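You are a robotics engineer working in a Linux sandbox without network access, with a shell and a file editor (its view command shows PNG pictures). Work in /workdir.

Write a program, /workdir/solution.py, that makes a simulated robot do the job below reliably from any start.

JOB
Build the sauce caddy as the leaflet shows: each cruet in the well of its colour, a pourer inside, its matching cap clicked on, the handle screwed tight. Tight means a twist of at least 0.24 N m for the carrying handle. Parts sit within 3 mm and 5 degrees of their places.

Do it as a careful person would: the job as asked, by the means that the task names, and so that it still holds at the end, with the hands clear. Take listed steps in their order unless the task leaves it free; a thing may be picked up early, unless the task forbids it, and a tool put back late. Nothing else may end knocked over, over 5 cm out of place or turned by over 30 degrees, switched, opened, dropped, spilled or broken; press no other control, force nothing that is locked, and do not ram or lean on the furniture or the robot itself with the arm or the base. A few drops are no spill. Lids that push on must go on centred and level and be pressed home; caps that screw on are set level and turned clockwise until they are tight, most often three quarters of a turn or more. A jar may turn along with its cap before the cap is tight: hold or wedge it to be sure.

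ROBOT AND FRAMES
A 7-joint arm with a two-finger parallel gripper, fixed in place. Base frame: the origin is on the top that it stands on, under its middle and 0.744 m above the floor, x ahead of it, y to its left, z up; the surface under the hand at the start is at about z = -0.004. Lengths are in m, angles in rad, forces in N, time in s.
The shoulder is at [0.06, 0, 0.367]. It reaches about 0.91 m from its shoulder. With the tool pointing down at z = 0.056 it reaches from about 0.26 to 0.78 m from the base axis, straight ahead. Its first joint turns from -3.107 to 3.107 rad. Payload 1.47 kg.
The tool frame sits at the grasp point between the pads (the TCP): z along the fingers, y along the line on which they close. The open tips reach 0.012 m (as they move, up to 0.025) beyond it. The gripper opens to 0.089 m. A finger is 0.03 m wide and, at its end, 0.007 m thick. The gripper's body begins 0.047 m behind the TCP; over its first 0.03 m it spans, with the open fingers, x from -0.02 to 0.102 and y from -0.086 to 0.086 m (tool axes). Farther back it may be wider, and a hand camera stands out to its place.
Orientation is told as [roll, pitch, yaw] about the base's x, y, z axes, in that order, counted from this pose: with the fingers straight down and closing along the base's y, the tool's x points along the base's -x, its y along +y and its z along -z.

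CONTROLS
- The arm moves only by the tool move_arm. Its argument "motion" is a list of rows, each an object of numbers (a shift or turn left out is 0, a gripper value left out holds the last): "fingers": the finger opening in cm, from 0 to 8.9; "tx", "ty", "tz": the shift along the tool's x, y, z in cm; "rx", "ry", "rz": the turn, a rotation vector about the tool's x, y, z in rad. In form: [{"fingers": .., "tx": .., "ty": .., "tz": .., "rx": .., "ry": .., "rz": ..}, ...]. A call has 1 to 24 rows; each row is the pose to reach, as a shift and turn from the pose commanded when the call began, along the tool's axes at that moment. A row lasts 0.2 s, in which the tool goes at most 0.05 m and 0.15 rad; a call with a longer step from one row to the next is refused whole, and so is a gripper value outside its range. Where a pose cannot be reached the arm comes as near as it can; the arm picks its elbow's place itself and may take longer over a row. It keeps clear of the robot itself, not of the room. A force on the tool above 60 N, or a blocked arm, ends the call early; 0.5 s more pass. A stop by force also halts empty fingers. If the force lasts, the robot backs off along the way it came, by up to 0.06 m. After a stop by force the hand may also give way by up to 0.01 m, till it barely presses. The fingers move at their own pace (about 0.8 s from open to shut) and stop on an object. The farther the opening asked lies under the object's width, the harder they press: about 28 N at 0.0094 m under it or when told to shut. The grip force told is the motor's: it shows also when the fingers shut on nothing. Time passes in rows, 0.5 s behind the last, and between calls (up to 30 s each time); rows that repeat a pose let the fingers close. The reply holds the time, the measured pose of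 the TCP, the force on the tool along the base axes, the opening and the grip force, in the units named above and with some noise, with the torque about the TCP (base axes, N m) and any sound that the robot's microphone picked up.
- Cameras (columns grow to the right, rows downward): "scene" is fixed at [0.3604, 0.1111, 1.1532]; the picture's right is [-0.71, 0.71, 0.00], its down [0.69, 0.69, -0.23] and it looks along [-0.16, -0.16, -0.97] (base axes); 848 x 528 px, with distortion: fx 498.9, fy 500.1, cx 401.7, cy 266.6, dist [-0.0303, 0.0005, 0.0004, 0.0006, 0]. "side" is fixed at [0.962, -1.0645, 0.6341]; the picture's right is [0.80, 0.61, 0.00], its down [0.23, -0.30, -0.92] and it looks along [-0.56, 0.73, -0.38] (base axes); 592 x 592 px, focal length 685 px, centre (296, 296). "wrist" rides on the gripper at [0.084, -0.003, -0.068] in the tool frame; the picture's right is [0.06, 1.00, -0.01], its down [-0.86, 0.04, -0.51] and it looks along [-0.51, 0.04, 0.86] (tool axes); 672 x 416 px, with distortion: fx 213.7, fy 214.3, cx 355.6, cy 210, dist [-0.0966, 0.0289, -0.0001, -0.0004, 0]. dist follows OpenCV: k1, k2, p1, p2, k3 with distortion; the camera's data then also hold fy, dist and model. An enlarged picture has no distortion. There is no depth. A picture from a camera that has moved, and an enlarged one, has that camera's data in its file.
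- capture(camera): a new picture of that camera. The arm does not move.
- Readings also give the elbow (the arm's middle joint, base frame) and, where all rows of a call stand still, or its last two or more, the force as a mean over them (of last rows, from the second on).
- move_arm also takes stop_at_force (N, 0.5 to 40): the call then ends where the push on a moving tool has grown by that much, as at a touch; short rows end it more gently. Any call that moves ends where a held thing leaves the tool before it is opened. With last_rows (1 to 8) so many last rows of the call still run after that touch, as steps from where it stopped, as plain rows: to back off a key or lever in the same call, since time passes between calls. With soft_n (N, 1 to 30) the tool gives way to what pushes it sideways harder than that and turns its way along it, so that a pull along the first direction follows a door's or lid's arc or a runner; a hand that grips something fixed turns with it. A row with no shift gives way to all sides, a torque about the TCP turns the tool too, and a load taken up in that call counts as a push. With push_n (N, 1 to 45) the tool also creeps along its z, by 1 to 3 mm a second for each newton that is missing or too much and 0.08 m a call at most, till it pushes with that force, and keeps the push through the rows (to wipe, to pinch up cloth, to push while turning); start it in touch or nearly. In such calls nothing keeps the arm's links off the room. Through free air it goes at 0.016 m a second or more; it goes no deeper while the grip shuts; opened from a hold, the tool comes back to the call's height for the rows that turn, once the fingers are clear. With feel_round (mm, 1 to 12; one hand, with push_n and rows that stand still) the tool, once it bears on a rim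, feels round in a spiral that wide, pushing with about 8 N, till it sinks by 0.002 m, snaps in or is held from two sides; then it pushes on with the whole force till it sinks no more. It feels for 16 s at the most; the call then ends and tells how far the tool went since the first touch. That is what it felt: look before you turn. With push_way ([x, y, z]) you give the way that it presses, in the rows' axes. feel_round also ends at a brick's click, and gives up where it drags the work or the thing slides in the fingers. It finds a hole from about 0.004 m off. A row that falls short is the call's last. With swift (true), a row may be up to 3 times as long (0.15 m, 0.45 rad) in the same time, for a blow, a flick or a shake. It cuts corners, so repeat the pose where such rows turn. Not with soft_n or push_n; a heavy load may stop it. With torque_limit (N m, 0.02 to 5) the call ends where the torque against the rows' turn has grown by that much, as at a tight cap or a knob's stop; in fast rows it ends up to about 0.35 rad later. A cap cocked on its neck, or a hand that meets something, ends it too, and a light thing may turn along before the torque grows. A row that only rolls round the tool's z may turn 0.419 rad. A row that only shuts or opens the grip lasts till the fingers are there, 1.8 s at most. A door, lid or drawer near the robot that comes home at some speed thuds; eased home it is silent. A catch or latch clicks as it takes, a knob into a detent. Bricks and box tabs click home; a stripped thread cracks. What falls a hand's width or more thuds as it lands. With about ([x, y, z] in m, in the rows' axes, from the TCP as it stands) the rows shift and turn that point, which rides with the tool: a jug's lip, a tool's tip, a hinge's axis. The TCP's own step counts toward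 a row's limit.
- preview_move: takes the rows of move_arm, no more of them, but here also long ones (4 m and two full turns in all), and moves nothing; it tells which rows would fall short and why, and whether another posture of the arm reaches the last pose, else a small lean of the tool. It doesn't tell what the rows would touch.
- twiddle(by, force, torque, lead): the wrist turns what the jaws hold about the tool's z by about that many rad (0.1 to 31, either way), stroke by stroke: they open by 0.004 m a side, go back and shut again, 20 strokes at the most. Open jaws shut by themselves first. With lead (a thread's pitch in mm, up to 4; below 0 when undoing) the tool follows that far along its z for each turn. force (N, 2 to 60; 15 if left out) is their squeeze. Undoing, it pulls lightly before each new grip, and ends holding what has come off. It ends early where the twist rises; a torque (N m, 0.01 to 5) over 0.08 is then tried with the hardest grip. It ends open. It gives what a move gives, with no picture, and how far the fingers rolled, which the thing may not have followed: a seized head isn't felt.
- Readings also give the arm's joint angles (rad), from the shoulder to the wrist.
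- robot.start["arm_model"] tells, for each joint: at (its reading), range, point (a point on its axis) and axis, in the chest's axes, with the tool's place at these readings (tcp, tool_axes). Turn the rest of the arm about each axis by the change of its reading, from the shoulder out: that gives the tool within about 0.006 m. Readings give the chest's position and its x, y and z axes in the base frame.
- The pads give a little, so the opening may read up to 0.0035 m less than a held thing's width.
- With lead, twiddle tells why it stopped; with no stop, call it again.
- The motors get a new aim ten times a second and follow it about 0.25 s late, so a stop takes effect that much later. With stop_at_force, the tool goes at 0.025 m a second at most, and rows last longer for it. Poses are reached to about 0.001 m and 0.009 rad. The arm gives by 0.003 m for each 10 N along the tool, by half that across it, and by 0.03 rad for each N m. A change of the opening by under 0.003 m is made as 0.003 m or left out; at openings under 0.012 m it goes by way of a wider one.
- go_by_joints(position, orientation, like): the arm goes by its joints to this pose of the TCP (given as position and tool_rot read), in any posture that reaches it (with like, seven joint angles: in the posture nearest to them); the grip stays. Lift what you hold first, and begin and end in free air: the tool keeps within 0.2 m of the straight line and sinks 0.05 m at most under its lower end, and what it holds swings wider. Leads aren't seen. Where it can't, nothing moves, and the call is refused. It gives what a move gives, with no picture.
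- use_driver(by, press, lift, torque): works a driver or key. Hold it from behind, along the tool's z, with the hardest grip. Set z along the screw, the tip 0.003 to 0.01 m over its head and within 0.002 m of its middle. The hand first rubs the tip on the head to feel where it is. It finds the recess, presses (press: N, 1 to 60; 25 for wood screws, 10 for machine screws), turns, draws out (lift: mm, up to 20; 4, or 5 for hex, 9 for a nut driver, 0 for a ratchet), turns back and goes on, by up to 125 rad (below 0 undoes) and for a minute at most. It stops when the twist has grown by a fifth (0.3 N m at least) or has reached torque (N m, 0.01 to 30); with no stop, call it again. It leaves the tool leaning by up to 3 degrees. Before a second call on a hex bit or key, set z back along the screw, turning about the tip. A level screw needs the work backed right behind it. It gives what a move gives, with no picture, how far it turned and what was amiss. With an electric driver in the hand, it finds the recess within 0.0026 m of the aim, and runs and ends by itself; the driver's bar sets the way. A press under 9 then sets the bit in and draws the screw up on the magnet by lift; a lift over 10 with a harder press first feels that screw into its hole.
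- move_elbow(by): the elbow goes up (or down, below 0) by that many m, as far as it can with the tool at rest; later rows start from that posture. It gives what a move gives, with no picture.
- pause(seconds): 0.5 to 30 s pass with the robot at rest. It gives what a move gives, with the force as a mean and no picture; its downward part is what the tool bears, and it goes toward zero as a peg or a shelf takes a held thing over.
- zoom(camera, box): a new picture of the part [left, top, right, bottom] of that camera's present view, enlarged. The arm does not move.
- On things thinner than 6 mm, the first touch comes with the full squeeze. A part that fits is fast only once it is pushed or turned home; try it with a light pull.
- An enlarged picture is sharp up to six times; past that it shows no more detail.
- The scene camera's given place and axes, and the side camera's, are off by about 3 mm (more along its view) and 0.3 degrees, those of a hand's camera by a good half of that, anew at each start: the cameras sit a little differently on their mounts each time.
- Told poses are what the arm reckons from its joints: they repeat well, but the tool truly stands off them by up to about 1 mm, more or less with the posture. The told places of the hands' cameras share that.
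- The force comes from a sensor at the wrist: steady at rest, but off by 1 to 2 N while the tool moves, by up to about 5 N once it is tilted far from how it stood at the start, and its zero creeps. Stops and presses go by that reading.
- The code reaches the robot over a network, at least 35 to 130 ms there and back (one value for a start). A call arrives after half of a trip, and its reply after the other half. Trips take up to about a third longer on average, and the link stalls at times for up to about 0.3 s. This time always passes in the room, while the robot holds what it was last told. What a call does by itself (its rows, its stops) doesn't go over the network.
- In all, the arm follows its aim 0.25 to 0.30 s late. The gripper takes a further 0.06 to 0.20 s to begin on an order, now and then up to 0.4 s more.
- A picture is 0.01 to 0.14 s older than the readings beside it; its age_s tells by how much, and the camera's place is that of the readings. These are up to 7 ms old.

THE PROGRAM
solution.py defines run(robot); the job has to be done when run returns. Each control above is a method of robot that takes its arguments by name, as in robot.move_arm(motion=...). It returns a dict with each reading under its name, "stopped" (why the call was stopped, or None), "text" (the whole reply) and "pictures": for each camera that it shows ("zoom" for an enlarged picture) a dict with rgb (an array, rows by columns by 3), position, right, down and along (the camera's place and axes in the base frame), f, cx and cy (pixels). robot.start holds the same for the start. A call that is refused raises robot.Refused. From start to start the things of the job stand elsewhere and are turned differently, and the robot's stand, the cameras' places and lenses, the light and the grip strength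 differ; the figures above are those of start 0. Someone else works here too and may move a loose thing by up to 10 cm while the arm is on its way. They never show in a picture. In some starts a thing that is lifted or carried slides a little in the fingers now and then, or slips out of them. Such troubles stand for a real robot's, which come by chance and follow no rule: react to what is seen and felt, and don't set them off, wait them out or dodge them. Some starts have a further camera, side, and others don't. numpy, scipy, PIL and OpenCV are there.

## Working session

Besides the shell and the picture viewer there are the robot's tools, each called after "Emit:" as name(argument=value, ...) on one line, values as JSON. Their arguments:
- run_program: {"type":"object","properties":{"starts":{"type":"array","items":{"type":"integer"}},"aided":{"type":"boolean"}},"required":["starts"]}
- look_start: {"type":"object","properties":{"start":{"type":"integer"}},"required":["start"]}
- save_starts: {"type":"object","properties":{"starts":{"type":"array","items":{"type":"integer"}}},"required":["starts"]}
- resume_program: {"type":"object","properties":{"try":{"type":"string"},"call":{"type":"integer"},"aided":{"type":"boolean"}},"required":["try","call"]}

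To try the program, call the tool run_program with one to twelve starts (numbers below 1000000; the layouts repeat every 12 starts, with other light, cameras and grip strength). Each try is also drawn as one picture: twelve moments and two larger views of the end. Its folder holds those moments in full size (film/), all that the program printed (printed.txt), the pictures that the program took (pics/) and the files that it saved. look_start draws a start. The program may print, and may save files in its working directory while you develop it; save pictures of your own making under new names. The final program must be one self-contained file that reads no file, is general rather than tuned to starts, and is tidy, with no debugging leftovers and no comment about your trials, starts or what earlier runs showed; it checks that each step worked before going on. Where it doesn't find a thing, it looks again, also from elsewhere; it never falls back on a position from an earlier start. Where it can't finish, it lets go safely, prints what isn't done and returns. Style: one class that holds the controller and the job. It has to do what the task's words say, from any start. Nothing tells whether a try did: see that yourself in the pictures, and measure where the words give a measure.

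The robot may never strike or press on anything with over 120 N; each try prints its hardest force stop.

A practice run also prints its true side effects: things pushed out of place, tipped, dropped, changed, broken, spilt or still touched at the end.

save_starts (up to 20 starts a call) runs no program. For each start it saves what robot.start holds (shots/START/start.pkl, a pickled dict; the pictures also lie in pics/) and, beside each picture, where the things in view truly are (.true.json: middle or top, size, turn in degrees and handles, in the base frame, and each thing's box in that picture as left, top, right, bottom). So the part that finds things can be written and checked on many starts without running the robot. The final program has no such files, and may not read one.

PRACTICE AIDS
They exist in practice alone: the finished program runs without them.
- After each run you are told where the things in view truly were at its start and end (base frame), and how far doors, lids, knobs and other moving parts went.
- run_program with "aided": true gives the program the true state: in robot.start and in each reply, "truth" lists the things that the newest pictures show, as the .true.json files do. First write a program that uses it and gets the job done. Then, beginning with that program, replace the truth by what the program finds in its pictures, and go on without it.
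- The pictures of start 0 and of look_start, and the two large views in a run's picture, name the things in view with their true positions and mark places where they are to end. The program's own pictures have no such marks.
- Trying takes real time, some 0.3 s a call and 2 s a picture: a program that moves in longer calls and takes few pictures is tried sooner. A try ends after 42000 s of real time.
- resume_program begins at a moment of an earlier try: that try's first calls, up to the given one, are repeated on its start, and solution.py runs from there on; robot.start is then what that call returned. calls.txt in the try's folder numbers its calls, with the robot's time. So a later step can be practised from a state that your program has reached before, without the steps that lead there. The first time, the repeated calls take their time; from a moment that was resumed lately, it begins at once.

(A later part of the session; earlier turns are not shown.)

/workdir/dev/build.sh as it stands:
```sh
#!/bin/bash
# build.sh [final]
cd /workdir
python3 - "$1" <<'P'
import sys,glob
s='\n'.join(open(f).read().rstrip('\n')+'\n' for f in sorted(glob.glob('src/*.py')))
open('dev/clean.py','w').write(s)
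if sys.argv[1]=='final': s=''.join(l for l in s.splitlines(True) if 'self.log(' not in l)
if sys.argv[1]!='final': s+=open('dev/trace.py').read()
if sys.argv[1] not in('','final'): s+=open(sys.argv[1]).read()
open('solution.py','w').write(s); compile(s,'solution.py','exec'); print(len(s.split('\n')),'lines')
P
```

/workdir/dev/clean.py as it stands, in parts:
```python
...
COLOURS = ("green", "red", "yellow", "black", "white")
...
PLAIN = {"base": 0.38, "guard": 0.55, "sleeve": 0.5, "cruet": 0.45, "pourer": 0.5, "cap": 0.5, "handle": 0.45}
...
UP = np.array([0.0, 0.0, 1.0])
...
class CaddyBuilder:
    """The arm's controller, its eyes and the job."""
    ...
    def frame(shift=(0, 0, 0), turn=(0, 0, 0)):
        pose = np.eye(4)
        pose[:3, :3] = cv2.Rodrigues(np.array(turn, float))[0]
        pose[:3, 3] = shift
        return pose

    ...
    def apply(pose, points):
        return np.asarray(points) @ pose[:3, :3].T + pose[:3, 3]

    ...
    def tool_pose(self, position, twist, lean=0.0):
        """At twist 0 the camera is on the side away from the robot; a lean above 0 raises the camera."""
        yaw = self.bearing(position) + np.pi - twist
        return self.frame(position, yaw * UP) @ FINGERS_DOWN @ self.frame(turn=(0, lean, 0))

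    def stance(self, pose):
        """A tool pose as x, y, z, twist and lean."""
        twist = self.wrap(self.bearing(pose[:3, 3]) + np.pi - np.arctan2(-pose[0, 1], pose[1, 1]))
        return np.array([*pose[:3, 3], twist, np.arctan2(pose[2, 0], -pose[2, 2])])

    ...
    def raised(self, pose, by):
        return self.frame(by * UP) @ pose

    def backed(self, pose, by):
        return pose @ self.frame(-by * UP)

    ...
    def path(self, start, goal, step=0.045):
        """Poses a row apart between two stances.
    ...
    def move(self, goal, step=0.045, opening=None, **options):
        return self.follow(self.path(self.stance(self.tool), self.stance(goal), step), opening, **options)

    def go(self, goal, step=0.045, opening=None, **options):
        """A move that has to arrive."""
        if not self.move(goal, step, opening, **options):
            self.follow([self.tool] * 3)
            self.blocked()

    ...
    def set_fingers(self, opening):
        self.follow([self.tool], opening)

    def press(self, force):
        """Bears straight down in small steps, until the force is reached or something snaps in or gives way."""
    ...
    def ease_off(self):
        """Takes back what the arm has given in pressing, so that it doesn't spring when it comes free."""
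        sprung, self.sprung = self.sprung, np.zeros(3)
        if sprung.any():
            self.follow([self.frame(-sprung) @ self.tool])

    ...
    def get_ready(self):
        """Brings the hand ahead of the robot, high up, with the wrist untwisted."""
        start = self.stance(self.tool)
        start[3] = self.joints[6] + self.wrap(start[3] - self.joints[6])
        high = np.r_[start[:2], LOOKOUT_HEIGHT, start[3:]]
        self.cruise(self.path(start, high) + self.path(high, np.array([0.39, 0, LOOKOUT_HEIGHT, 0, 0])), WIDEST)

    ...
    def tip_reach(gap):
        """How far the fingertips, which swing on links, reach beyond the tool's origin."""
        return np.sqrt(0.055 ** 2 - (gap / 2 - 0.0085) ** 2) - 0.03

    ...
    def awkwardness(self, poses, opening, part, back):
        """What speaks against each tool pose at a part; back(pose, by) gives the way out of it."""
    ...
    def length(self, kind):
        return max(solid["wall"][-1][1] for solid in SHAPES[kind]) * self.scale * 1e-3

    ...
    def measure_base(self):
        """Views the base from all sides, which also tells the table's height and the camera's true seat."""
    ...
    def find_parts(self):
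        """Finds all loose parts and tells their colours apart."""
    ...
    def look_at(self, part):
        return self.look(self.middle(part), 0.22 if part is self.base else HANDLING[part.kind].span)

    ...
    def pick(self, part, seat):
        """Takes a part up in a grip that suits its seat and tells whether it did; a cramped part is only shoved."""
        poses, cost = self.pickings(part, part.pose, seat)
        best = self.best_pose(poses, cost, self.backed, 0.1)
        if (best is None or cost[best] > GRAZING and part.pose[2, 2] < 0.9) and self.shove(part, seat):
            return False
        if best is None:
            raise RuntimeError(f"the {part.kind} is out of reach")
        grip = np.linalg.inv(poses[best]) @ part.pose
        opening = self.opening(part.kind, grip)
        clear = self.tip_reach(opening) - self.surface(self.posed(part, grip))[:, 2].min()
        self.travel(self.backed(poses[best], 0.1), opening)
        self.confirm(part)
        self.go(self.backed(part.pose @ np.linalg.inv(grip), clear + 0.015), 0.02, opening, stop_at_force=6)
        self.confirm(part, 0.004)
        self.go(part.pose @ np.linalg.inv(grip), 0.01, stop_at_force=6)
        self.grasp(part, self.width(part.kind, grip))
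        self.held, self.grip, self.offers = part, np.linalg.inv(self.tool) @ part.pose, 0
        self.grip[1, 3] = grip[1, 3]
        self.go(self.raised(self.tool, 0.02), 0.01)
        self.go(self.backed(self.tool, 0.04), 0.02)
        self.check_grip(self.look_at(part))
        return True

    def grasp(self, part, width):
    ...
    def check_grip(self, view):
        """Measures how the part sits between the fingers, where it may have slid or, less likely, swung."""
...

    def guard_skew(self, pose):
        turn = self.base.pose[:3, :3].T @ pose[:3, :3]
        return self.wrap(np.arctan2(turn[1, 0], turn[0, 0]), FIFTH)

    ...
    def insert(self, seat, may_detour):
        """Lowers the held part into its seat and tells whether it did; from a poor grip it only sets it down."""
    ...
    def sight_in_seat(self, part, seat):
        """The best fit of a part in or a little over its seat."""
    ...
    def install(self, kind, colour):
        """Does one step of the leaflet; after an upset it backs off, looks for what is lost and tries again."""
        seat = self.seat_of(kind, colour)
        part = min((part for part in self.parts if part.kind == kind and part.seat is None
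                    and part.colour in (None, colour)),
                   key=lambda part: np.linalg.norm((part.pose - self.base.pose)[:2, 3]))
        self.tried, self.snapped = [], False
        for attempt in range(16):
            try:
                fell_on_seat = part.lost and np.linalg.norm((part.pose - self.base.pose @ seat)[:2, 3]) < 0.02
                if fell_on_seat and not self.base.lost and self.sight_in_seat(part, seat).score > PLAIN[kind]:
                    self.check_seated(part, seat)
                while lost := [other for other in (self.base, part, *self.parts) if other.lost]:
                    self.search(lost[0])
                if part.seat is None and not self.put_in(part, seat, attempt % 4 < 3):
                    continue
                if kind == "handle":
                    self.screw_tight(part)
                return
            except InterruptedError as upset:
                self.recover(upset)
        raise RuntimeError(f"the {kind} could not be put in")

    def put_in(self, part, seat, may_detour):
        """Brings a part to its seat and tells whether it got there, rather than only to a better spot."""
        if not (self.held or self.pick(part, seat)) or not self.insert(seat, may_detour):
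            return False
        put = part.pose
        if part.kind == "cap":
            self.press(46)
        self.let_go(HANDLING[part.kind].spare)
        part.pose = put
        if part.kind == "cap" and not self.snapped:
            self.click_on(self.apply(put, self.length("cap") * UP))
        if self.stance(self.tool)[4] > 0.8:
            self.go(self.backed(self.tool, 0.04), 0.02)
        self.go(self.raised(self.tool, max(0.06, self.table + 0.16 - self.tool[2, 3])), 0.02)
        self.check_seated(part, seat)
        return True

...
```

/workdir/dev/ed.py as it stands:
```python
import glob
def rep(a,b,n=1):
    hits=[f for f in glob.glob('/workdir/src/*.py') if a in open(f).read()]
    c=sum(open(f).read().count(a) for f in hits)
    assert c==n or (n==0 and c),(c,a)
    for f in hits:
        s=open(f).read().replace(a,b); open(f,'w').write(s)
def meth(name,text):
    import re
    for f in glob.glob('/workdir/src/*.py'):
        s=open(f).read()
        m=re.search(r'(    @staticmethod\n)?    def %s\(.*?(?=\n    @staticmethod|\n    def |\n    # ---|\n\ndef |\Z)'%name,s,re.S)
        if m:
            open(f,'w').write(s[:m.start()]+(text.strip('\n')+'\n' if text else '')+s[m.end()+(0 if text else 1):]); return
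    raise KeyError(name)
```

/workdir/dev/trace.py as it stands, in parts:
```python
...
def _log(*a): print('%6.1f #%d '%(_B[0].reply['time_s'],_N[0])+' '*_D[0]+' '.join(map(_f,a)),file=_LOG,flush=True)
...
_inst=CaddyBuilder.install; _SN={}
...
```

```bash
cd /workdir && cat src/10_head.py src/20_arm.py
```

```text
"""Builds the sauce caddy: sleeve, cruets, guard, handle, pourers and caps, in the leaflet's order.

Every part is a set of turned solids whose edges are fitted to enlarged pictures of the wrist
camera. Poses are 4 x 4 matrices in the base frame; a part's origin is the middle of its foot.
"""
import itertools
import re
from types import SimpleNamespace

import cv2
import numpy as np
from scipy import ndimage
from scipy.optimize import linear_sum_assignment
from scipy.spatial import ConvexHull
from scipy.spatial.transform import Rotation

COLOURS = ("green", "red", "yellow", "black", "white")
FIFTH = 2 * np.pi / 5

# The kit's proportions in mm; its true size is measured. A solid has an outer wall and a bore,
# both as (radius, height) from the foot up, and the circles that show as edges (rims).
WELL_CIRCLE = 58.0
WELLS = [(WELL_CIRCLE * np.cos(k * FIFTH), WELL_CIRCLE * np.sin(k * FIFTH)) for k in range(5)]
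SHAPES = {
    "base": [dict(wall=[(88.5, 0), (88.5, 16.8), (87.4, 18.7)], rims=[(87.8, 18.4)]),
             dict(wall=[(4, 18.7), (4, 72.5), (2.8, 74)], rims=[(2.8, 74)])]
            + [dict(at=at, wall=[(26.3, 18.7), (26.3, 25.9)], bore=[(21.8, 18.7), (21.8, 24.6), (23.2, 25.9)],
                    rims=[(26.3, 18.8), (26.3, 25.9), (21.8, 18.8), (21.8, 24.6)]) for at in WELLS],
    "guard": [dict(wall=[(11, 0), (11, 16)], bore=[(4.5, 0), (4.5, 16)], rims=[(10.9, 16), (4.5, 16)])]
             + [dict(at=at, wall=[(26.8, 0), (26.8, 5.1)], bore=[(23, 0), (23, 5.1)],
                     rims=[(26.8, 5.1), (23, 5.1)]) for at in WELLS],
    "sleeve": [dict(wall=[(9, 0), (9, 25.5), (8.5, 26)], bore=[(5.7, 0), (4.65, 1.2), (4.65, 24.8), (5.7, 26)],
                    rims=[(9, 0.8), (8.8, 25.8), (4.65, 24.8), (4.65, 1.2)])],
    "cruet": [dict(wall=[(20, 0), (21, 1.5), (21, 46.5), (19.9, 50), (11.8, 60), (11.8, 76)],
                   bore=[(8.2, 20), (8.2, 74.7), (9.4, 76)],
                   rims=[(20.9, 1.4), (11.7, 75.7), (8.2, 74.7)])],
    "pourer": [dict(wall=[(7.7, 0), (7.7, 10), (11.4, 10), (11.4, 18), (4.8, 18), (2.9, 29)],
                    rims=[(7.7, 1), (11.4, 10), (11.4, 18), (4.8, 18), (2.9, 29), (1.4, 29)])],
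    "cap": [dict(wall=[(16, 0), (16, 31.5), (14.5, 33)], bore=[(13, 0), (12.3, 1), (12.3, 30)],
                 rims=[(16, 0.3), (12.3, 1), (15.8, 31.7)])],
    "handle": [dict(wall=[(14, 0), (14, 4), (8, 9), (8, 62), (10, 62), (16.8, 70), (16.8, 82), (11.7, 90)],
                    bore=[(5, 0), (4.3, 1), (4.3, 20)], rims=[(14, 0), (14, 4), (10, 62), (11.7, 90)])],
}
# The ways a part can rest on the table: its axis' tilt in degrees, and the height (mm) of its plainest edges.
RESTS = {
    "base": [(0, 24), (0, 49), (0, 93.5), (0, 118)],
    "guard": [(0, 5)],
    "sleeve": [(0, 25.5), (90, 9)],
    "cruet": [(0, 75.3), (90, 21)],
    "pourer": [(0, 18), (68, 10), (90, 11), (128, 8)],
    "cap": [(0, 32), (90, 16), (180, 32.5)],
    "handle": [(87.5, 15), (0, 90), (180, 90)],
}
# Paint against the table beside it: redness, yellowness and lightness, as logarithms of ratios.
PAINTS = {"green": (-0.4, 0.15, -0.45), "red": (0.65, 0.45, -0.45), "yellow": (0.17, 0.95, -0.15),
          "black": (0.0, 0.05, -0.75), "white": (0.0, 0.07, 0.25)}
# Heights in mm over a part's foot: where it is gripped (and how wide it is there) and how low the fingertips go.
# seat is the height of its foot in the finished caddy; from entry above that it can touch what it goes onto,
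# and from guided above it, it may be let go. The fingers then open by spare (m), which is enough to shed
# a light part that clings to a pad. span (m) is how much a picture of it takes in.
HANDLING = {
    "sleeve": SimpleNamespace(grip=17, width=18, tips=8, seat=18, entry=56, guided=25, spare=0.012, span=0.085),
    "cruet": SimpleNamespace(grip=38, width=42, tips=28, seat=18, entry=7, guided=3.5, spare=0.012, span=0.12),
    "guard": SimpleNamespace(grip=12, width=22, tips=6.5, seat=44, entry=30, guided=10, spare=0.012, span=0.2),
    "handle": SimpleNamespace(grip=76, width=32.5, tips=62, seat=60, entry=14, guided=9, spare=0.012, span=0.14),
    "pourer": SimpleNamespace(grip=14, width=22.8, tips=7, seat=84, entry=10, guided=6, spare=0.028, span=0.085),
    "cap": SimpleNamespace(grip=23, width=32, tips=14, seat=86, entry=27, guided=4, spare=0.012, span=0.085),
}
STEPS = ([("sleeve", None)] + [("cruet", colour) for colour in COLOURS] + [("guard", None), ("handle", None)]
         + [("pourer", colour) for colour in COLOURS] + [("cap", colour) for colour in COLOURS])
# The least score of a fit that is believed.
PLAIN = {"base": 0.38, "guard": 0.55, "sleeve": 0.5, "cruet": 0.45, "pourer": 0.5, "cap": 0.5, "handle": 0.45}
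LEAFLET_HEIGHT, LEAFLET_SLOPE = 0.72, np.pi / 3  # as a share of its width, and in rad

SHOULDER, SHOULDER_HEIGHT = np.array([0.06, 0.0]), 0.367
UPPER_ARM, FOREARM, ELBOW_CROOK = 0.298, 0.351, 0.177
SWAY = 0.15  # how far the upper arm may lean back
FINGERS_DOWN = np.diag([-1.0, 1.0, -1.0, 1.0])
UP = np.array([0.0, 0.0, 1.0])
LOOKOUT_HEIGHT = 0.35
WIDEST = 0.089
SIDEWAYS_GIVE = 0.0002  # m for each newton
TWISTS = np.linspace(-2.85, 2.85, 39)
DETOUR = 12.0  # the awkwardness from which it pays to set a part down and grip it anew
GRAZING = 100.0  # the awkwardness of a pose that may just touch something: a last resort
FACET = np.pi / 4  # the handle's head has eight sides
STROKE, WOUND_BACK = 4 * FACET, -2.0
TIGHT = 0.24  # N m
# A finger's stretches: from and to how far behind its tip, and how thick.
FINGER = ((0, 0.017, 0.007), (0.017, 0.04, 0.0115), (0.04, 0.054, 0.018), (0.054, 0.067, 0.028))
JAWS = ((-0.015, -0.045, -0.047), (0.015, 0.045, 0.025))  # the box that the fingertips sweep as they close
CORNERS = np.array([(x, y, z) for x in (0, 1) for y in (0, 1) for z in (0, 1)])


class CaddyBuilder:
    """The arm's controller, its eyes and the job."""

    def __init__(self, robot):
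        self.robot, self.troubles = robot, (RuntimeError, InterruptedError, ValueError, robot.Refused)
        self.parts, self.base, self.wells = [], None, {}
        self.held = self.grip = None
        self.snapped, self.sprung, self.knocks, self.offers = False, np.zeros(3), 0, 0
        self.read(robot.start)
        self.mount_fix, self.scale, self.table = np.eye(4), 1.0, -0.004
        self.first_view = self.view_of(robot.start["pictures"]["wrist"])
        self.overviews, self.table_tints, self.work_area, self.roomy_places = [], None, None, None
        self.leaflet, self.tried = np.zeros((0, 3)), []

    # ------------------------------------------------------------------ geometry

    @staticmethod
    def frame(shift=(0, 0, 0), turn=(0, 0, 0)):
        pose = np.eye(4)
        pose[:3, :3] = cv2.Rodrigues(np.array(turn, float))[0]
        pose[:3, 3] = shift
        return pose

    @staticmethod
    def apply(pose, points):
        return np.asarray(points) @ pose[:3, :3].T + pose[:3, 3]

    @staticmethod
    def wrap(angle, period=2 * np.pi):
        return (angle + period / 2) % period - period / 2

    @staticmethod
    def bearing(position):
        return np.arctan2(position[1] - SHOULDER[1], position[0] - SHOULDER[0])

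    def tool_pose(self, position, twist, lean=0.0):
        """At twist 0 the camera is on the side away from the robot; a lean above 0 raises the camera."""
        yaw = self.bearing(position) + np.pi - twist
        return self.frame(position, yaw * UP) @ FINGERS_DOWN @ self.frame(turn=(0, lean, 0))

    def stance(self, pose):
        """A tool pose as x, y, z, twist and lean."""
        twist = self.wrap(self.bearing(pose[:3, 3]) + np.pi - np.arctan2(-pose[0, 1], pose[1, 1]))
        return np.array([*pose[:3, 3], twist, np.arctan2(pose[2, 0], -pose[2, 2])])

    @staticmethod
    def wrist_radius(stance):
        """About how far the wrist is from the shoulder, as seen from above."""
        x, y, _, twist, lean = stance
        return np.hypot(x - SHOULDER[0], y - SHOULDER[1]) - 0.25 * np.sin(lean) * np.cos(twist)

    @staticmethod
    def arm_shape(stance):
        """How far the forearm's end is from the shoulder, and how far the upper arm leans back behind it."""
        x, y, z, twist, lean = stance
        axis = np.array([np.sin(lean) * np.cos(twist), np.sin(lean) * np.sin(twist), -np.cos(lean)])
        wrist = np.array([np.hypot(x - SHOULDER[0], y - SHOULDER[1]), 0 * z, z - SHOULDER_HEIGHT]) - 0.247 * axis
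        to_elbow = np.array([-wrist[0], -wrist[1], UPPER_ARM - wrist[2]])
        offset = to_elbow - axis * (to_elbow * axis).sum(0)
        end = wrist + 0.076 * offset / np.linalg.norm(offset, axis=0)
        reach = np.linalg.norm(end, axis=0)
        spread = np.arccos(np.clip((UPPER_ARM ** 2 + reach ** 2 - FOREARM ** 2) / (2 * UPPER_ARM * reach), -1, 1))
        return reach, -UPPER_ARM * np.cos(np.minimum(np.arcsin(end[2] / reach) + spread + ELBOW_CROOK, np.pi))

    def kept_out(self, stances, least_radii=0.0):
        """Stances moved away from the shoulder until the upper arm stays out of the unseen room behind it."""
        outward = np.zeros_like(stances)
        outward[:, :2] = (stances[:, :2] - SHOULDER) / np.linalg.norm(stances[:, :2] - SHOULDER, axis=1)[:, None]
        shifts = np.maximum(least_radii - self.wrist_radius(stances.T), 0) + np.arange(0, 0.3, 0.003)[:, None]
        options = stances + shifts[..., None] * outward
        return options[(self.arm_shape(options.T)[1] < SWAY).argmax(1), np.arange(len(stances))]

    def raised(self, pose, by):
        return self.frame(by * UP) @ pose

    def backed(self, pose, by):
        return pose @ self.frame(-by * UP)

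    # ------------------------------------------------------------------ the arm

    def read(self, reply):
        """Takes in the readings; a part that has left the fingers interrupts whatever was under way."""
        self.reply, self.gap = reply, reply["grip_width"]
        self.joints, self.force = np.array(reply["joint angles"]), np.array(reply["contact_force"])
        self.knocks += "leant on" in reply["text"]
        self.snapped |= bool(re.search(r"heard:.*(snap|click)", reply["text"]))
        turn = Rotation.from_euler("xyz", reply["tool_rot"]).as_rotvec()
        self.tool = self.frame(reply["position"], turn) @ FINGERS_DOWN
        if self.held:
            part = self.held
            part.pose = self.tool @ self.grip
            if self.gap < self.width(part.kind, self.grip) - 0.007:
                self.held, part.lost = None, True
                part.pose = self.resting(part.kind, self.middle(part))
                raise InterruptedError(f"the {part.kind} slipped out of the fingers")

    def rows(self, poses, opening=None):
        rows, turn = [], np.zeros(3)
        for step in np.linalg.inv(self.tool) @ np.array(poses):
            short = Rotation.from_matrix(step[:3, :3]).as_rotvec()
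            long = short * (1 - 2 * np.pi / max(np.linalg.norm(short), 1e-9))
            turn = short if np.linalg.norm(short - turn) < np.pi else long
            values = np.r_[100 * step[:3, 3], turn].round(6).tolist()
            rows.append(dict(zip(("tx", "ty", "tz", "rx", "ry", "rz"), values)))
            if opening is not None:
                rows[-1]["fingers"] = round(100 * float(np.clip(opening, 0, WIDEST)), 3)
        return rows

    def follow(self, poses, opening=None, **options):
        """Moves through the poses, one a row, and tells whether the tool got to the last."""
        for first in range(0, len(poses), 24):
            batch = poses[first:first + 24]
            self.read(self.robot.move_arm(motion=self.rows(batch, opening), **options))
            if self.reply["stopped"] or np.linalg.norm((self.tool - batch[-1])[:3] * [0.1, 0.1, 0.1, 1]) > 0.007:
                return False
        return True

    def path(self, start, goal, step=0.045):
        """Poses a row apart between two stances.

        The hand stands straight while it twists, which keeps the wrist from flipping over,
        and its line bends to keep the wrist off the shoulder.
        """
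        straightened = np.array([1, 1, 1, 1, np.clip(1.5 - 3 * abs(goal[3] - start[3]), 0, 1)])
        stances = np.linspace(start * straightened, goal * straightened, 120)
        radii = np.linspace(self.wrist_radius(start), self.wrist_radius(goal), 120)
        stances = np.vstack([start, self.kept_out(stances, np.minimum(radii, 0.21 + 0.36 * stances[:, 2])),
                             self.kept_out(goal[None])])
        steps = np.diff(stances, axis=0)
        turns = np.hypot(np.diff(self.bearing(stances.T)) - steps[:, 3], steps[:, 4]) / np.clip(3 * step, 0.06, 0.13)
        gone = np.r_[0, np.cumsum(np.maximum(np.linalg.norm(steps[:, :3], axis=1) / step, turns))]
        marks = np.linspace(0, gone[-1], int(gone[-1]) + 2)[1:]
        stances = np.column_stack([np.interp(marks, gone, column) for column in stances.T])
        return [self.tool_pose(stance[:3], *stance[3:]) for stance in stances]

    def move(self, goal, step=0.045, opening=None, **options):
        return self.follow(self.path(self.stance(self.tool), self.stance(goal), step), opening, **options)

    def go(self, goal, step=0.045, opening=None, **options):
        """A move that has to arrive."""
        if not self.move(goal, step, opening, **options):
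            self.follow([self.tool] * 3)
            self.blocked()

    def blocked(self):
        """Interrupts the work, and counts heavily against taking the same way again."""
        self.tried += self.tried[-1:] * 15
        raise InterruptedError("the hand did not get where it was sent")

    def roll(self, by, step=0.4, **options):
        """Turns the hand about its own axis, clockwise as seen from behind it."""
        angles = np.linspace(0, by, int(abs(by) / step) + 2)[1:]
        return self.follow([self.tool @ self.frame(turn=angle * UP) for angle in angles], **options)

    def set_fingers(self, opening):
        self.follow([self.tool], opening)

    def press(self, force):
        """Bears straight down in small steps, until the force is reached or something snaps in or gives way."""
        start = self.tool[:3, 3]
        while self.force[2] < force and not self.snapped and start[2] - self.tool[2, 3] < 0.005:
            goal = self.frame([*(start - self.tool[:3, 3] + SIDEWAYS_GIVE * self.force)[:2], -0.002]) @ self.tool
            if not self.follow([goal]) or self.sprung[2] < -0.03:
                break
            self.sprung += (goal - self.tool)[:3, 3]

    def ease_off(self):
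        """Takes back what the arm has given in pressing, so that it doesn't spring when it comes free."""
        sprung, self.sprung = self.sprung, np.zeros(3)
        if sprung.any():
            self.follow([self.frame(-sprung) @ self.tool])

    def crossing(self, start, goal):
        """The path between two stances; a twist that would sweep far out of the work area is made further in."""
        direct = self.path(start, goal, 0.02)
        corners = self.corners(self.hand_boxes(self.gap))
        out = np.maximum([self.beyond_work_area(self.apply(pose, corners)).max() for pose in direct], 0.03)
        stops = [start, goal]
        if (out - np.maximum(np.minimum.accumulate(out), np.minimum.accumulate(out[::-1])[::-1])).max() > 0.015:
            places = np.linspace((start + goal)[:2] / 2, self.base.pose[:2, 3], 12)
            place = places[(self.beyond_work_area(places) < -0.075).argmax()]
            stops[1:1] = self.kept_out(np.array([[*place, max(start[2], goal[2]), stop[3], 0] for stop in stops]))
        return [pose for leg in itertools.pairwise(stops) for pose in self.path(*leg, 0.024 if self.held else 0.04)]

    def route(self, goal):
        """Up, across and down, no higher than it takes to pass over what stands in the way."""
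        points, boxes, floor = self.obstacles(self.held), np.r_[self.hand_boxes(WIDEST), [JAWS]], 0.105
        if self.held:
            load = self.apply(np.linalg.inv(self.tool), self.surface(self.held))
            boxes = np.r_[self.hand_boxes(self.gap), [[load.min(0), load.max(0)]]]
            floor = 0.02 + max(self.length(part.kind) for part in self.parts[1:] if part.seat is None)
        hanging = -min((self.corners(boxes) @ pose[2, :3]).min() for pose in (self.tool, goal))
        start, goal = self.stance(self.tool), self.stance(goal)
        for height in self.table + hanging + np.arange(min(floor, 0.105), 0.26, 0.015):
            begin, end = self.kept_out(np.array([[x, y, max(height, z), *turn] for x, y, z, *turn in (start, goal)]))
            across = self.crossing(begin, end)
            room = self.clearance(across, boxes, points)
            if room.min() > 0.01 and room[2:-3].min(initial=1) > 0.02:
                break
        return [self.path(start, begin), across, self.path(end, goal)]

    def reachable(self, poses):
        keep = np.unique(np.linspace(0, len(poses) - 1, 24).round().astype(int))
        reply = self.robot.preview_move(motion=self.rows([poses[k] for k in keep]))
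        return not re.search(r"would fall short: row", reply["text"])

    def cruise(self, poses, opening=None, **options):
        """Follows poses through free air, keeping the posture, and tells whether the tool got to the last."""
        stances = np.array([self.stance(pose) for pose in poses]).T
        swing = np.cumsum(abs(np.diff(self.bearing(stances))) + 0.25 * abs(self.wrap(np.diff(stances[3]))))
        marks = np.linspace(0, swing.max(initial=0), int(swing.max(initial=0) / 0.5) + 2)[1:-1]
        for stretch in np.split(np.array(poses), np.unique(np.searchsorted(swing, marks)) + 1):
            start = self.stance(self.tool)
            if not self.follow(stretch, opening, **options):
                self.follow(self.path(self.stance(self.tool), start, 0.02)[:2])
                return False
            self.keep_posture()
        return True

    def travel(self, goal, opening=None):
        """Goes over the work to a pose, feeling its way if something unknown may stand there."""
        self.unflip()
        up, across, down = self.route(goal)
        care = {"stop_at_force": 12} if self.doubt(goal[None], self.hand_boxes(self.gap))[0] > 3 else {}
        if abs(up[-1] - self.tool).max() > 0.005:
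            self.go(up[-1], 0.03)
        if not self.cruise(across, opening, **care):
            self.blocked()
        if abs(down[-1] - across[-1]).max() > 0.005:
            self.go(down[-1], 0.03, **care)

    def get_ready(self):
        """Brings the hand ahead of the robot, high up, with the wrist untwisted."""
        start = self.stance(self.tool)
        start[3] = self.joints[6] + self.wrap(start[3] - self.joints[6])
        high = np.r_[start[:2], LOOKOUT_HEIGHT, start[3:]]
        self.cruise(self.path(start, high) + self.path(high, np.array([0.39, 0, LOOKOUT_HEIGHT, 0, 0])), WIDEST)

    def change_posture(self, like):
        """Takes the posture nearest to some joint angles, with the tool where it is."""
        try:
            self.read(self.robot.go_by_joints(position=list(self.reply["position"]),
                                              orientation=list(self.reply["tool_rot"]), like=list(map(float, like))))
        except self.robot.Refused:
            pass

    def keep_posture(self):
        """Swings the elbow, which wanders sideways as the hand moves, back over the line to the wrist."""
        swing = np.inf
        while 0.28 < abs(self.joints[2]) < abs(swing) - 0.1:
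            swing = self.joints[2]
            self.change_posture(self.joints + np.clip(swing, -0.45, 0.45) * np.array([1, 0, -1, 0, 0, 0, 0]))

    def unflip(self):
        """Turns the wrist back, high over a roomy place, if it has flipped over."""
        if abs(self.joints[4]) > np.pi / 2 and self.joints[5] < -0.2:
            start = self.stance(self.tool)
            high, place = np.r_[start[:2], max(start[2], 0.25), start[3:]], self.roomy_place(start)
            if self.cruise(self.path(start, high) + self.path(high, np.r_[place, LOOKOUT_HEIGHT, start[3], 0])):
                self.change_posture([self.bearing(place), -0.4, 0, 2.4, 0, 1.2, start[3]])

    # ------------------------------------------------------------------ room for the hand

    @staticmethod
    def tip_reach(gap):
        """How far the fingertips, which swing on links, reach beyond the tool's origin."""
        return np.sqrt(0.055 ** 2 - (gap / 2 - 0.0085) ** 2) - 0.03

    def finger_boxes(self, gap):
        """The fingers with their links, and the palm, as boxes (low and high corner in the tool's frame)."""
        tip = self.tip_reach(gap)
        finger = np.array([[(-0.015, gap / 2, tip - far), (0.015, gap / 2 + thick, tip - near)]
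                           for near, far, thick in FINGER])
        return np.sort(np.r_[finger, finger * [1, -1, 1], [[(-0.02, -0.045, -0.085), (0.03, 0.045, -0.047)]]], axis=1)

    def hand_boxes(self, gap):
        """The fingers, followed by the bulky boxes: the outer links, the camera, the gripper's body and the wrist."""
        bulge = 0.054 + 0.36 * gap
        return np.r_[self.finger_boxes(gap),
                     [[(-0.018, -bulge, -0.085), (0.018, bulge, self.tip_reach(gap) - 0.066)],
                      [(0.02, -0.032, -0.11), (0.112, 0.032, -0.044)],
                      [(-0.055, -0.05, -0.17), (0.07, 0.05, -0.072)],
                      [(-0.055, -0.055, -0.3), (0.055, 0.055, -0.17)]]]

    @staticmethod
    def corners(boxes):
        return (boxes[:, :1] + CORNERS * (boxes[:, 1:] - boxes[:, :1])).reshape(-1, 3)

    def surface(self, part):
        """Points spread over a part's outside."""
        points = []
        for solid in SHAPES[part.kind]:
            wall, (x, y) = np.array(solid["wall"]), solid.get("at", (0, 0))
            between = np.arange(wall[0, 1] + 8, wall[-1, 1], 10)
            for radius, height in [*wall, *zip(np.interp(between, wall[:, 1], wall[:, 0]), between)]:
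                angle = np.linspace(0, 2 * np.pi, 6 + int(radius / 2), endpoint=False)
                points.append(np.column_stack([x + radius * np.cos(angle), y + radius * np.sin(angle),
                                               np.full_like(angle, height)]))
        return self.apply(part.pose, np.vstack(points) * self.scale * 1e-3)

    def obstacles(self, but=None):
        return np.vstack([self.leaflet] + [self.surface(part) for part in self.parts if part is not but])

    @staticmethod
    def clearance(poses, boxes, points):
        """For each tool pose, how far the boxes stay from the points (below 0: how deep they cut in)."""
        middles, halves = boxes.mean(1), (boxes[:, 1] - boxes[:, 0]) / 2
        low, high = boxes.min((0, 1)) - 0.04, boxes.max((0, 1)) + 0.04
        least = []
        for pose in poses:
            local = (points - pose[:3, 3]) @ pose[:3, :3]
            outside = abs(local[((local > low) & (local < high)).all(1), None] - middles) - halves
            distances = np.linalg.norm(np.maximum(outside, 0), axis=2) + np.minimum(outside.max(2), 0)
            least.append(distances.min(initial=0.04))
        return np.array(least)

    def beyond_work_area(self, points):
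        return (points[..., :2] @ self.work_area[:, :2].T + self.work_area[:, 2]).max(-1)

    def seen_free(self, points):
        """Which of a (rows, columns, 3) array of points have bare table behind them in some overview."""
        return np.any([self.in_sight(view, points) & (self.sample(view.bare, self.project(view, points)) > 0.5)
                       for view in self.overviews], axis=0)

    def roomy_place(self, near):
        return self.roomy_places[np.linalg.norm(self.roomy_places - near[:2], axis=1).argmin()]

    def doubt(self, poses, boxes):
        """For each tool pose, how far the hand goes where walls or foreign things might stand."""
        corners = self.corners(boxes) @ np.swapaxes(poses[:, :3, :3], 1, 2) + poses[:, None, :3, 3]
        heights, bulky = corners[..., 2] - self.table, np.arange(8 * len(boxes)) >= 8 * len(boxes) - 32
        beyond = self.beyond_work_area(corners)
        unknown = (beyond > 0) | (np.linalg.norm(corners[..., :2] - SHOULDER, axis=2) < 0.2)
        unseen = ~self.seen_free(corners) & np.where(bulky, heights < 0.2, unknown & (heights < 0.03))
        weights = 0.25 + 3 * unknown * np.maximum(1 - heights / 0.08, 0)
        return ((weights * unseen).sum(1) + 40 * np.maximum(beyond[:, bulky].max(1) - 0.05, 0)
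                + np.where((heights < np.where(bulky, 0.008, 0.001)).any(1), np.inf, 0))

    def strain(self, poses):
        """For each tool pose, how much the arm has to fold up, stretch or twist."""
        stances = np.array([self.stance(pose) for pose in poses]).T
        twist, lean = stances[3:]
        reach = self.arm_shape(stances)[0]
        outward = np.sin(lean) * np.cos(twist) - self.wrist_radius(stances)
        folded, stretched, twisted = np.maximum(0.2 - reach, 0), np.maximum(reach - 0.6, 0), abs(twist) - 2.4
        return (60 * folded + 100 * np.maximum(folded - 0.03, 0) + 60 * stretched + 15 * np.maximum(outward, 0)
                + 4 * abs(lean) + 0.05 * abs(twist) + np.where(twisted > 0.5, np.inf, 2 * np.maximum(twisted, 0)))

    def awkwardness(self, poses, opening, part, back):
        """What speaks against each tool pose at a part; back(pose, by) gives the way out of it."""
        poses, boxes, points = np.array(poses), self.hand_boxes(opening), self.obstacles(part)
        cost = self.doubt(poses, boxes) + self.strain(poses)
        for pose in self.tried:
            cost += self.likeness(poses, pose)
        sway = self.arm_shape(np.array([self.stance(back(pose, 0.04)) for pose in poses]).T)[1]
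        cost += np.where(sway > SWAY, np.inf, 60 * np.maximum(sway - SWAY + 0.05, 0))
        possible = np.isfinite(cost)
        room = np.min([self.clearance([back(pose, by) for pose in poses[possible]], boxes, points)
                       for by in (0, 0.03, 0.06, 0.1)], axis=0)
        cost[possible] += np.select([room < -0.003, room < 0.001], [np.inf, GRAZING * (2 - room / 0.001)],
                                    5 * np.maximum(1 - room / 0.02, 0) ** 2)
        return cost

    @staticmethod
    def likeness(poses, pose):
        return np.exp(-(((poses - pose) * [1, 1, 1, 20]) ** 2).sum((1, 2)) / 0.3)

    def best_pose(self, poses, cost, back, hover):
        """The index of the cheapest tool pose that the arm can reach, coming from hover (m) away."""
        self.unflip()
        poses, cost = np.array(poses), np.array(cost)
        for _ in range(25):
            best = cost.argmin()
            if not np.isfinite(cost[best]):
                break
            over = back(poses[best], hover)
            way = sum(self.route(over), []) + self.path(self.stance(over), self.stance(poses[best]), 0.02)
            if self.reachable(way):
                self.tried.append(poses[best])
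                return best
            cost += 1.5 * self.likeness(poses, poses[best])
            cost[best] = np.inf
        return None
```

```bash
cd /workdir && cat dev/t_click.py dev/trace.py dev/clicks.py; ls; ls runs 2>/dev/null | tail
```

```text
def _run(robot):
    b=CaddyBuilder(robot); b.get_ready(); b.measure_base(); b.find_parts()
    rd,pr,co=b.read,b.press,b.click_on; T=[None]; LEAN=dict(green=0.4,red=0.2,yellow=-0.4,black=-0.2,white=0.0); C=[None]; R=[]
    def read(r):
        rd(r); F=b.force; M=np.array(r['moment']); top=T[0]
        if top is not None and F[2]>10:
            out=np.array([np.cos(b.bearing(top)),np.sin(b.bearing(top))]); x=b.tool[:2,0]/np.linalg.norm(b.tool[:2,0])
            rz=top[2]-b.tool[2,3]; p=b.tool[:2,3]+np.array([(rz*F[0]-M[1])/F[2],(M[0]+rz*F[1])/F[2]])-top[:2]
            R.append('%d:%.0f,%.0f'%(F[2],p@x*1e3,p@b.tool[:2,1]*1e3))
    def click(top):
        T[0]=top; R.clear(); s=b.stance(b.tool); b.go(b.raised(b.tool,.04),.02); b.move(b.tool_pose(b.tool[:3,3],s[3],LEAN[C[0]]),.02)
        try: co(top)
        finally: T[0]=None; _log('CLICK',C[0],b.stance(b.tool)[3:].round(2),' '.join(R),b.snapped)
    b.read=read; b.click_on=click; b.press=lambda f,*a:pr(f if T[0] is not None else 8,*a)
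    for kind in ('cruet','pourer','cap'):
        for C[0] in COLOURS: _inst(b,kind,C[0])


# ---- dev tracing
import time as _time, pickle as _pickle, traceback as _tb
_LOG=open('log.txt','w'); _D=[0]; _N=[0,0]; _VIEWS=[]
def _f(x):
    if isinstance(x,SimpleNamespace):
        if hasattr(x,'kind'): return '%s/%s@%s'%(x.kind,getattr(x,'colour',''),np.round(x.pose[:3,3]*1e3,1).tolist())+('' if x.pose[2,2]>.999 else ' ax%s'%np.round(x.pose[:3,2],2).tolist())
        return 'view%s'%getattr(x,'n','')
    if isinstance(x,np.ndarray) and x.shape==(4,4): return 'P%s'%np.round(_B[0].stance(x),3).tolist()
    if isinstance(x,(np.ndarray,float,np.floating)): return str(np.round(x,4).tolist()) if np.size(x)<8 else 'arr'
    if isinstance(x,(list,tuple)): return '[%d]'%len(x) if len(x)>7 else '['+' '.join(map(_f,x))+']'
    if callable(x): return x.__name__
    return str(x).replace('\n',' | ')
def _log(*a): print('%6.1f #%d '%(_B[0].reply['time_s'],_N[0])+' '*_D[0]+' '.join(map(_f,a)),file=_LOG,flush=True)
CaddyBuilder.log=lambda s,*a:_log(*a)
_B=[None]
def _wrap(name,enter):
    fn=getattr(CaddyBuilder,name,None)
    if fn is None: return
    def g(s,*a,**k):
        if enter: _log('>',name,*a)
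        _D[0]+=1
        try: r=fn(s,*a,**k)
        finally: _D[0]-=1
        if r is not None or not enter: _log('<',name,r)
        return r
    setattr(CaddyBuilder,name,g)
for _n in 'install pick insert inspect search stand_up set_down find_base measure_base find_parts screw_tight tighten click_on back_off change_posture_ unwind take_out shove give_up feel_in'.split(): _wrap(_n,True)
for _n in 'sort_out is_seated height_over_seat final_check'.split(): _wrap(_n,False)
_Q=[0]; _BEST=[]
def _quiet(name):
    fn=getattr(CaddyBuilder,name)
    def g(s,*a,**k):
        _Q[0]+=1
        try: r=fn(s,*a,**k)
        finally: _Q[0]-=1
        if name=='sightings': _log('sightings',a[1],' '.join('%.2f/%d%s%s'%(p.score,len(p.weights),np.round(s.middle(p)[:2]*1e3).astype(int).tolist(),'' if p.pose[2,2]>.9 else 't%dy%d'%(np.degrees(np.arccos(np.clip(p.pose[2,2],-1,1))),np.degrees(np.arctan2(p.pose[1,2],p.pose[0,2])))) for p in r[:8]))
        return r
    setattr(CaddyBuilder,name,g)
_quiet('sightings'); _quiet('find_base'); _quiet('check_grip'); _quiet('best_fit'); _quiet('review')
_fit=CaddyBuilder.fit
def _fit2(s,view,part,*a,**k):
    r=_fit(s,view,part,*a,**k)
    _BEST.append((SimpleNamespace(n=view.n),_light(r,('match',)))); del _BEST[:-8]
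    if not _Q[0]:
        _log('fit',view,part.kind,'held' if part is s.held else '','%.2f shown %.2f'%(r.score,r.shown),'d',np.round((r.pose-part.pose)[:3,3]*1e3,1),'rot',np.round(cv2.Rodrigues(r.pose[:3,:3]@part.pose[:3,:3].T)[0].ravel(),3))
        _VIEWS[view.n]['fits'].append((part.kind,part.pose.copy(),r.pose.copy(),r.score))
    return r
CaddyBuilder.fit=_fit2
_vo=CaddyBuilder.view_of
def _vo2(s,p):
    _B[0]=s; v=_vo(s,p); v.n=len(_VIEWS)
    _VIEWS.append(dict(p,rgb=cv2.imencode('.jpg',p['rgb'],[1,97,cv2.IMWRITE_JPEG_SAMPLING_FACTOR,cv2.IMWRITE_JPEG_SAMPLING_FACTOR_444])[1],tool=s.tool,gap=s.gap,call=_N[0],fits=[],fix=s.mount_fix,scale=s.scale,table=s.table,parts=[(q.kind,getattr(q,'colour',None),q.pose.copy(),q is s.held,getattr(q,'seat',None)) for q in s.parts]))
    return v
CaddyBuilder.view_of=_vo2
_KEYS={'stopped','text','time_s','position','tool_rot','contact_force','moment','grip_width','finger_force','joint angles','elbow','chest position','chest axes','pictures','truth','mean force',"joints allow a turn about the tool's z of"}
class _Robot:
    def __init__(s,r): s.r=r; s.start=r.start; s.Refused=r.Refused; s.seen={}
    def __getattr__(s,name):
        def g(**k):
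            _N[0]+=1
            r=getattr(s.r,name)(**k)
            opts={a:b for a,b in k.items() if a not in('motion','box','camera')}
            extra=[l for l in r['text'].split('\n') if l.split(':')[0] not in _KEYS]
            if name=='preview_move':
                if 'fall short: row' in r['text']: _log('preview',r['text'][r['text'].find('('):][:130])
            elif name!='zoom':
                b=_B[0]; T=b.frame(r['position'],Rotation.from_euler('xyz',r['tool_rot']).as_rotvec())@FINGERS_DOWN
                _log('.',name if name!='move_arm' else 'm%d'%len(k['motion']),opts if opts and name!='go_by_joints' else '',T,'g%.1f'%(r['grip_width']*1e3),'F',np.round(r['contact_force'],1),'Mz %.2f q '%r['moment'][2]+' '.join('%.1f'%q for q in r['joint angles'])+' ;','STOP' if r['stopped'] else '',re.sub('; the commanded pose now lies[^|]*| on the tool changed by as much as was asked','',' | '.join(extra))[:500])
            return r
        return g
_inst=CaddyBuilder.install; _SN={}
def _light(x,drop): return SimpleNamespace(**{k:v for k,v in vars(x).items() if k not in drop})
def _inst2(s,*a):
    d={k:v for k,v in vars(s).items() if k not in('robot','troubles','base','overviews','reply')}
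    d['parts']=[_light(p,('fits','match')) for p in s.parts]; d['first_view']=_light(s.first_view,('rgb','slopes','field'))
    _SN[_N[0]]=_pickle.dumps((a,d)); _SN['ov']=[_light(v,('rgb','slopes','field')) for v in s.overviews]
    return _inst(s,*a)
CaddyBuilder.install=_inst2
_print=print
def print(*a,**k):
    if 'file' not in k: _log('PRINT',*a)
    _print(*a,**k)
_bp=CaddyBuilder.best_pose
def _bp2(s,poses,cost,*a):
    r=_bp(s,poses,cost,*a); _log('POSE',None if r is None else poses[r],'cost',np.min(cost),None if r is None else cost[r]); return r
CaddyBuilder.best_pose=_bp2
_cf=CaddyBuilder.confirm
def _cf2(s,part,*a):
    old=part.pose.copy(); _Q[0]+=1; _BEST.clear()
    try: _cf(s,part,*a)
    finally:
        _Q[0]-=1
        if _BEST:
            v,r=max(_BEST,key=lambda e:e[1].score); _VIEWS[v.n]['fits'].append((part.kind,old,r.pose.copy(),r.score))
            _log('confirm',v,part.kind,'%.2f shown %.2f'%(r.score,r.shown),'d',np.round((r.pose-old)[:3,3]*1e3,1),'yaw %.3f'%cv2.Rodrigues(r.pose[:3,:3]@old[:3,:3].T)[0].ravel()[2])
CaddyBuilder.confirm=_cf2
_run=run
def run(robot):
    t=_time.time(); c=_time.process_time()
    try: _run(_Robot(robot))
    except Exception: _log('CRASH',_tb.format_exc()); print(_tb.format_exc()[-120:])
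    import resource; _log('END real %.0f cpu %.0f MB %d'%(_time.time()-t,_time.process_time()-c,resource.getrusage(0).ru_maxrss/1e3))
    _pickle.dump(_SN,open('states.pkl','wb'))
    _pickle.dump(_VIEWS,open('views.pkl','wb'))
import re,glob,sys
for r in sys.argv[1:]:
  for f in sorted(glob.glob(f'runs/{r}*/log.txt')):
    t=open(f).read()
    for m in re.finditer(r'> click_on.*?SEATED cap \S+ \[\S+ \S+ (\S+)\]',t,re.S):
        rows=re.findall(r'\. m\d+ (.*?)P\[\S+ \S+ (\S+), \S+ (\S+)\].*?F \[\S+ \S+ (\S+)\](.*)',m[0])
        k=[i for i,x in enumerate(rows) if 'stop_at' in x[0]][0]; z0=float(rows[k][1])
        print(f.split('/')[1].replace('start',''),'lean',rows[k][2][:5],' '.join('%d:%d%s'%(round((z0-float(x[1]))*1e3),float(x[3]),'S'*('snap' in x[4])) for x in rows[k+4:-2]),'dz',m[1][:4])
dev
pics
runs
shots
solution.py
src
start0
033_start271831
033_start88210
034_start271831
035_start88210
036_start88210
037_start88210
038_start178
038_start88210
039_start177
039_start88210
```

```bash
cd /workdir && grep -h "CLICK" runs/039*/log.txt runs/038*/log.txt runs/037*/log.txt | cut -c1-260; python3 dev/clicks.py 039 036 033 | cut -c1-220; grep -n "click_on" runs/036_start88210/log.txt | head
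```

```text
 553.8 #393  CLICK green [0.3, 0.4] 15:2,-4 24:1,-3 25:-1,-4 33:-0,-2 37:-2,-2 True
 604.9 #439  CLICK red [1.17, 0.2] 10:-13,-8 16:-9,-5 20:-6,-3 26:-5,-3 31:-4,-4 32:-5,-4 36:-5,-2 41:-4,-2 True
 659.8 #482  CLICK yellow [-0.15, -0.4] 12:13,-1 17:9,-1 20:9,-1 25:6,-1 28:8,-1 32:7,-0 True
 706.2 #523  CLICK black [-1.37, -0.2] 10:8,10 15:7,6 20:5,6 24:6,5 26:4,6 30:4,3 33:4,3 True
 761.5 #571  CLICK white [-2.25, -0.01] 14:2,7 16:2,4 21:3,4 26:4,3 30:3,2 31:2,2 36:1,1 39:4,1 True
 494.5 #358  CLICK green [-1.8, 0.4] 11:-3,-2 16:-3,0 20:-3,-0 24:-4,-0 26:-2,-1 29:-5,1 True
 545.4 #402  CLICK red [-2.24, 0.2] 13:-1,3 15:-4,2 18:-3,1 22:-4,-0 24:-6,2 26:-7,2 True
 614.7 #447  CLICK yellow [0.01, -0.39] 15:4,-2 17:5,-0 21:5,-1 23:6,0 26:7,-1 26:5,-3 31:3,-1 False
 663.3 #492  CLICK black [-1.08, -0.2] 10:3,6 15:2,6 17:4,4 22:1,2 25:6,3 27:7,1 True
 709.8 #534  CLICK white [0.45, 0.0] 14:1,0 16:1,0 20:-0,2 26:-2,-1 30:-2,-0 34:-2,-1 38:-4,-0 True
039_177 lean 0.4 0:25 0:33 1:37S dz 0.66
039_177 lean 0.201 1:20 1:26 1:31 1:32 1:36 2:41S dz -0.0
039_177 lean -0.39 0:20 1:25 1:28 2:32S dz -0.0
039_177 lean -0.20 1:20 1:24 1:26 1:30 2:33S dz 0.55
039_177 lean -0.00 1:16 1:21 1:26 1:30 1:31 1:36 2:39S dz 0.44
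039_88210 lean 0.403 1:16 1:20 2:24 2:26 3:29S dz -0.4
039_88210 lean 0.201 1:15 1:18 1:22 2:24 3:26S dz 0.04
039_88210 lean -0.39 2:17 2:21 2:23 3:26 5:26 6:31 dz -0.0
039_88210 lean -0.19 1:17 1:22 2:25 2:27S dz -0.2
039_88210 lean 0.0 1:16 1:20 1:26 1:30 2:34 2:38S dz 0.33
036_88210 lean -0.19 0:16 1:23 1:25 1:30 1:31 2:34S dz -0.6
036_88210 lean 0.003 1:18 1:18 1:23 1:27 2:30 2:33S dz 0.04
036_88210 lean 0.0 1:19 1:21 1:25 1:30 2:33 2:37S dz -0.3
036_88210 lean -0.18 1:16 2:18 2:21 2:25 5:23 5:30 dz -5.1
861:1131.8 #773  > click_on [0.3827, -0.1237, 0.109]
923:1187.0 #824  > click_on [0.3516, -0.1791, 0.1097]
980:1238.7 #870  > click_on [0.2891, -0.1645, 0.1093]
1045:1309.2 #921  > click_on [0.2841, -0.1012, 0.1093]
```

```bash
cd /workdir && cp -r src dev/src_039 && python3 - <<'P'
import sys; sys.path.insert(0,'dev')
from ed import *
rep('''    def press(self, force):
        """Bears straight down in small steps, until the force is reached or something snaps in or gives way."""
        start = self.tool[:3, 3]
        while self.force[2] < force and not self.snapped and start[2] - self.tool[2, 3] < 0.005:''',
'''    def press(self, force, give=0.005):
        """Bears straight down in small steps, until the force is reached or something snaps in or gives way."""
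        start = self.tool[:3, 3]
        while self.force[2] < force and not self.snapped and start[2] - self.tool[2, 3] < give:''')
meth('click_on','''
    def click_on(self, cap):
        """Presses on a cap's middle with the shut fingertips: flat if the arm has room, else with their edge."""
        top, (twist, lean) = self.apply(cap.pose, self.length("cap") * UP), self.stance(self.tool)[3:]
        poses = [self.tool_pose(top, twist, tilt) @ self.frame((0.016 * np.sign(tilt), 0, -self.tip_reach(0)))
                 for tilt in (lean, 0)]
        pose = poses[np.argmin(self.awkwardness(poses, 0, cap, self.raised) + [4, 0]) if abs(lean) > 0.05 else 1]
        self.go(self.raised(self.tool, 0.04), 0.02)
        self.set_fingers(0.0)
        self.go(self.raised(pose, 0.012), 0.02)
        self.move(self.raised(pose, -0.008), 0.003, stop_at_force=4)
        self.press(50, 0.009)
        self.ease_off()

    def clicks_home(self, part, seat):
        """Whether a gripped part is a cap that is fast on its cruet; one that is loose on it gets another push."""
        if part.kind != "cap" or not self.over_seat(part, seat) or (part.pose - self.base.pose @ seat)[2, 3] > 0.01:
            return False
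        self.press(46)
        self.ease_off()
        return self.snapped
''')
rep('''            self.click_on(self.apply(put, self.length("cap") * UP))''','''            self.click_on(part)''')
rep('''        if not (self.held or self.pick(part, seat)) or not self.insert(seat, may_detour):
            return False
''','''        if not (self.held or self.pick(part, seat)):
            return False
        if not (self.clicks_home(part, seat) or self.insert(seat, may_detour)):
            return False
''')
rep('''        self.go(self.raised(self.tool, 0.02), 0.01)
        self.go(self.backed(self.tool, 0.04), 0.02)
        self.check_grip(self.look_at(part))
        return True
''','''        if not self.clicks_home(part, seat):
            self.go(self.raised(self.tool, 0.06 if self.over_seat(part, seat) else 0.02), 0.01)
            self.go(self.backed(self.tool, 0.04), 0.02)
            self.check_grip(self.look_at(part))
        return True
''')
rep('''                fell_on_seat = part.lost and np.linalg.norm((part.pose - self.base.pose @ seat)[:2, 3]) < 0.02
                if fell_on_seat and not self.base.lost and self.sight_in_seat(part, seat).score > PLAIN[kind]:''',
'''                fell_on_seat = part.lost and self.over_seat(part, seat)
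                if fell_on_seat and not self.base.lost and self.sight_in_seat(part, seat).score > PLAIN[kind]:''')
rep('''    def guard_skew(self, pose):''','''    def over_seat(self, part, seat):
        return np.linalg.norm((part.pose - self.base.pose @ seat)[:2, 3]) < 0.02

    def guard_skew(self, pose):''')
P
cat > dev/t_click.py <<'P'

def _run(robot):
    b=CaddyBuilder(robot); b.get_ready(); b.measure_base(); b.find_parts()
    rd,pr,co,aw,ch=b.read,b.press,b.click_on,b.awkwardness,b.clicks_home; T=[None]; LEAN=dict(green=0.4,red=-0.2,yellow=-0.4,black=-0.2,white=0.2); C=[None]; R=[]; SKIP={'red'}; H=[0]
    def read(r):
        rd(r); F=b.force; M=np.array(r['moment']); top=T[0]
        if top is not None and F[2]>10:
            x=b.tool[:2,0]/np.linalg.norm(b.tool[:2,0])
            rz=top[2]-b.tool[2,3]; p=b.tool[:2,3]+np.array([(rz*F[0]-M[1])/F[2],(M[0]+rz*F[1])/F[2]])-top[:2]
            R.append('%d:%.0f,%.0f'%(F[2],p@x*1e3,p@b.tool[:2,1]*1e3))
    def click(cap):
        if C[0] in SKIP: SKIP.clear(); return
        T[0]=b.apply(cap.pose,b.length('cap')*UP); R.clear(); s=b.stance(b.tool); b.go(b.raised(b.tool,.04),.02); b.move(b.tool_pose(b.tool[:3,3],s[3],LEAN[C[0]]),.02)
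        if C[0]!='white': b.awkwardness=lambda *a:np.array([0,99.])
        try: co(cap)
        finally: T[0]=None; b.awkwardness=aw; _log('CLICK',C[0],b.stance(b.tool)[3:].round(2),' '.join(R),b.snapped)
    def home(*a):
        H[0]=1
        try: return ch(*a)
        finally: H[0]=0
    b.read=read; b.click_on=click; b.clicks_home=home; b.press=lambda f,*a:pr(f if T[0] is not None or H[0] else 8,*a)
    for kind in ('cruet','pourer','cap'):
        for C[0] in COLOURS: _inst(b,kind,C[0])
P
dev/build.sh dev/t_click.py; awk 'length>120' dev/clean.py | grep -v self.log
```

```text
1804 lines
```

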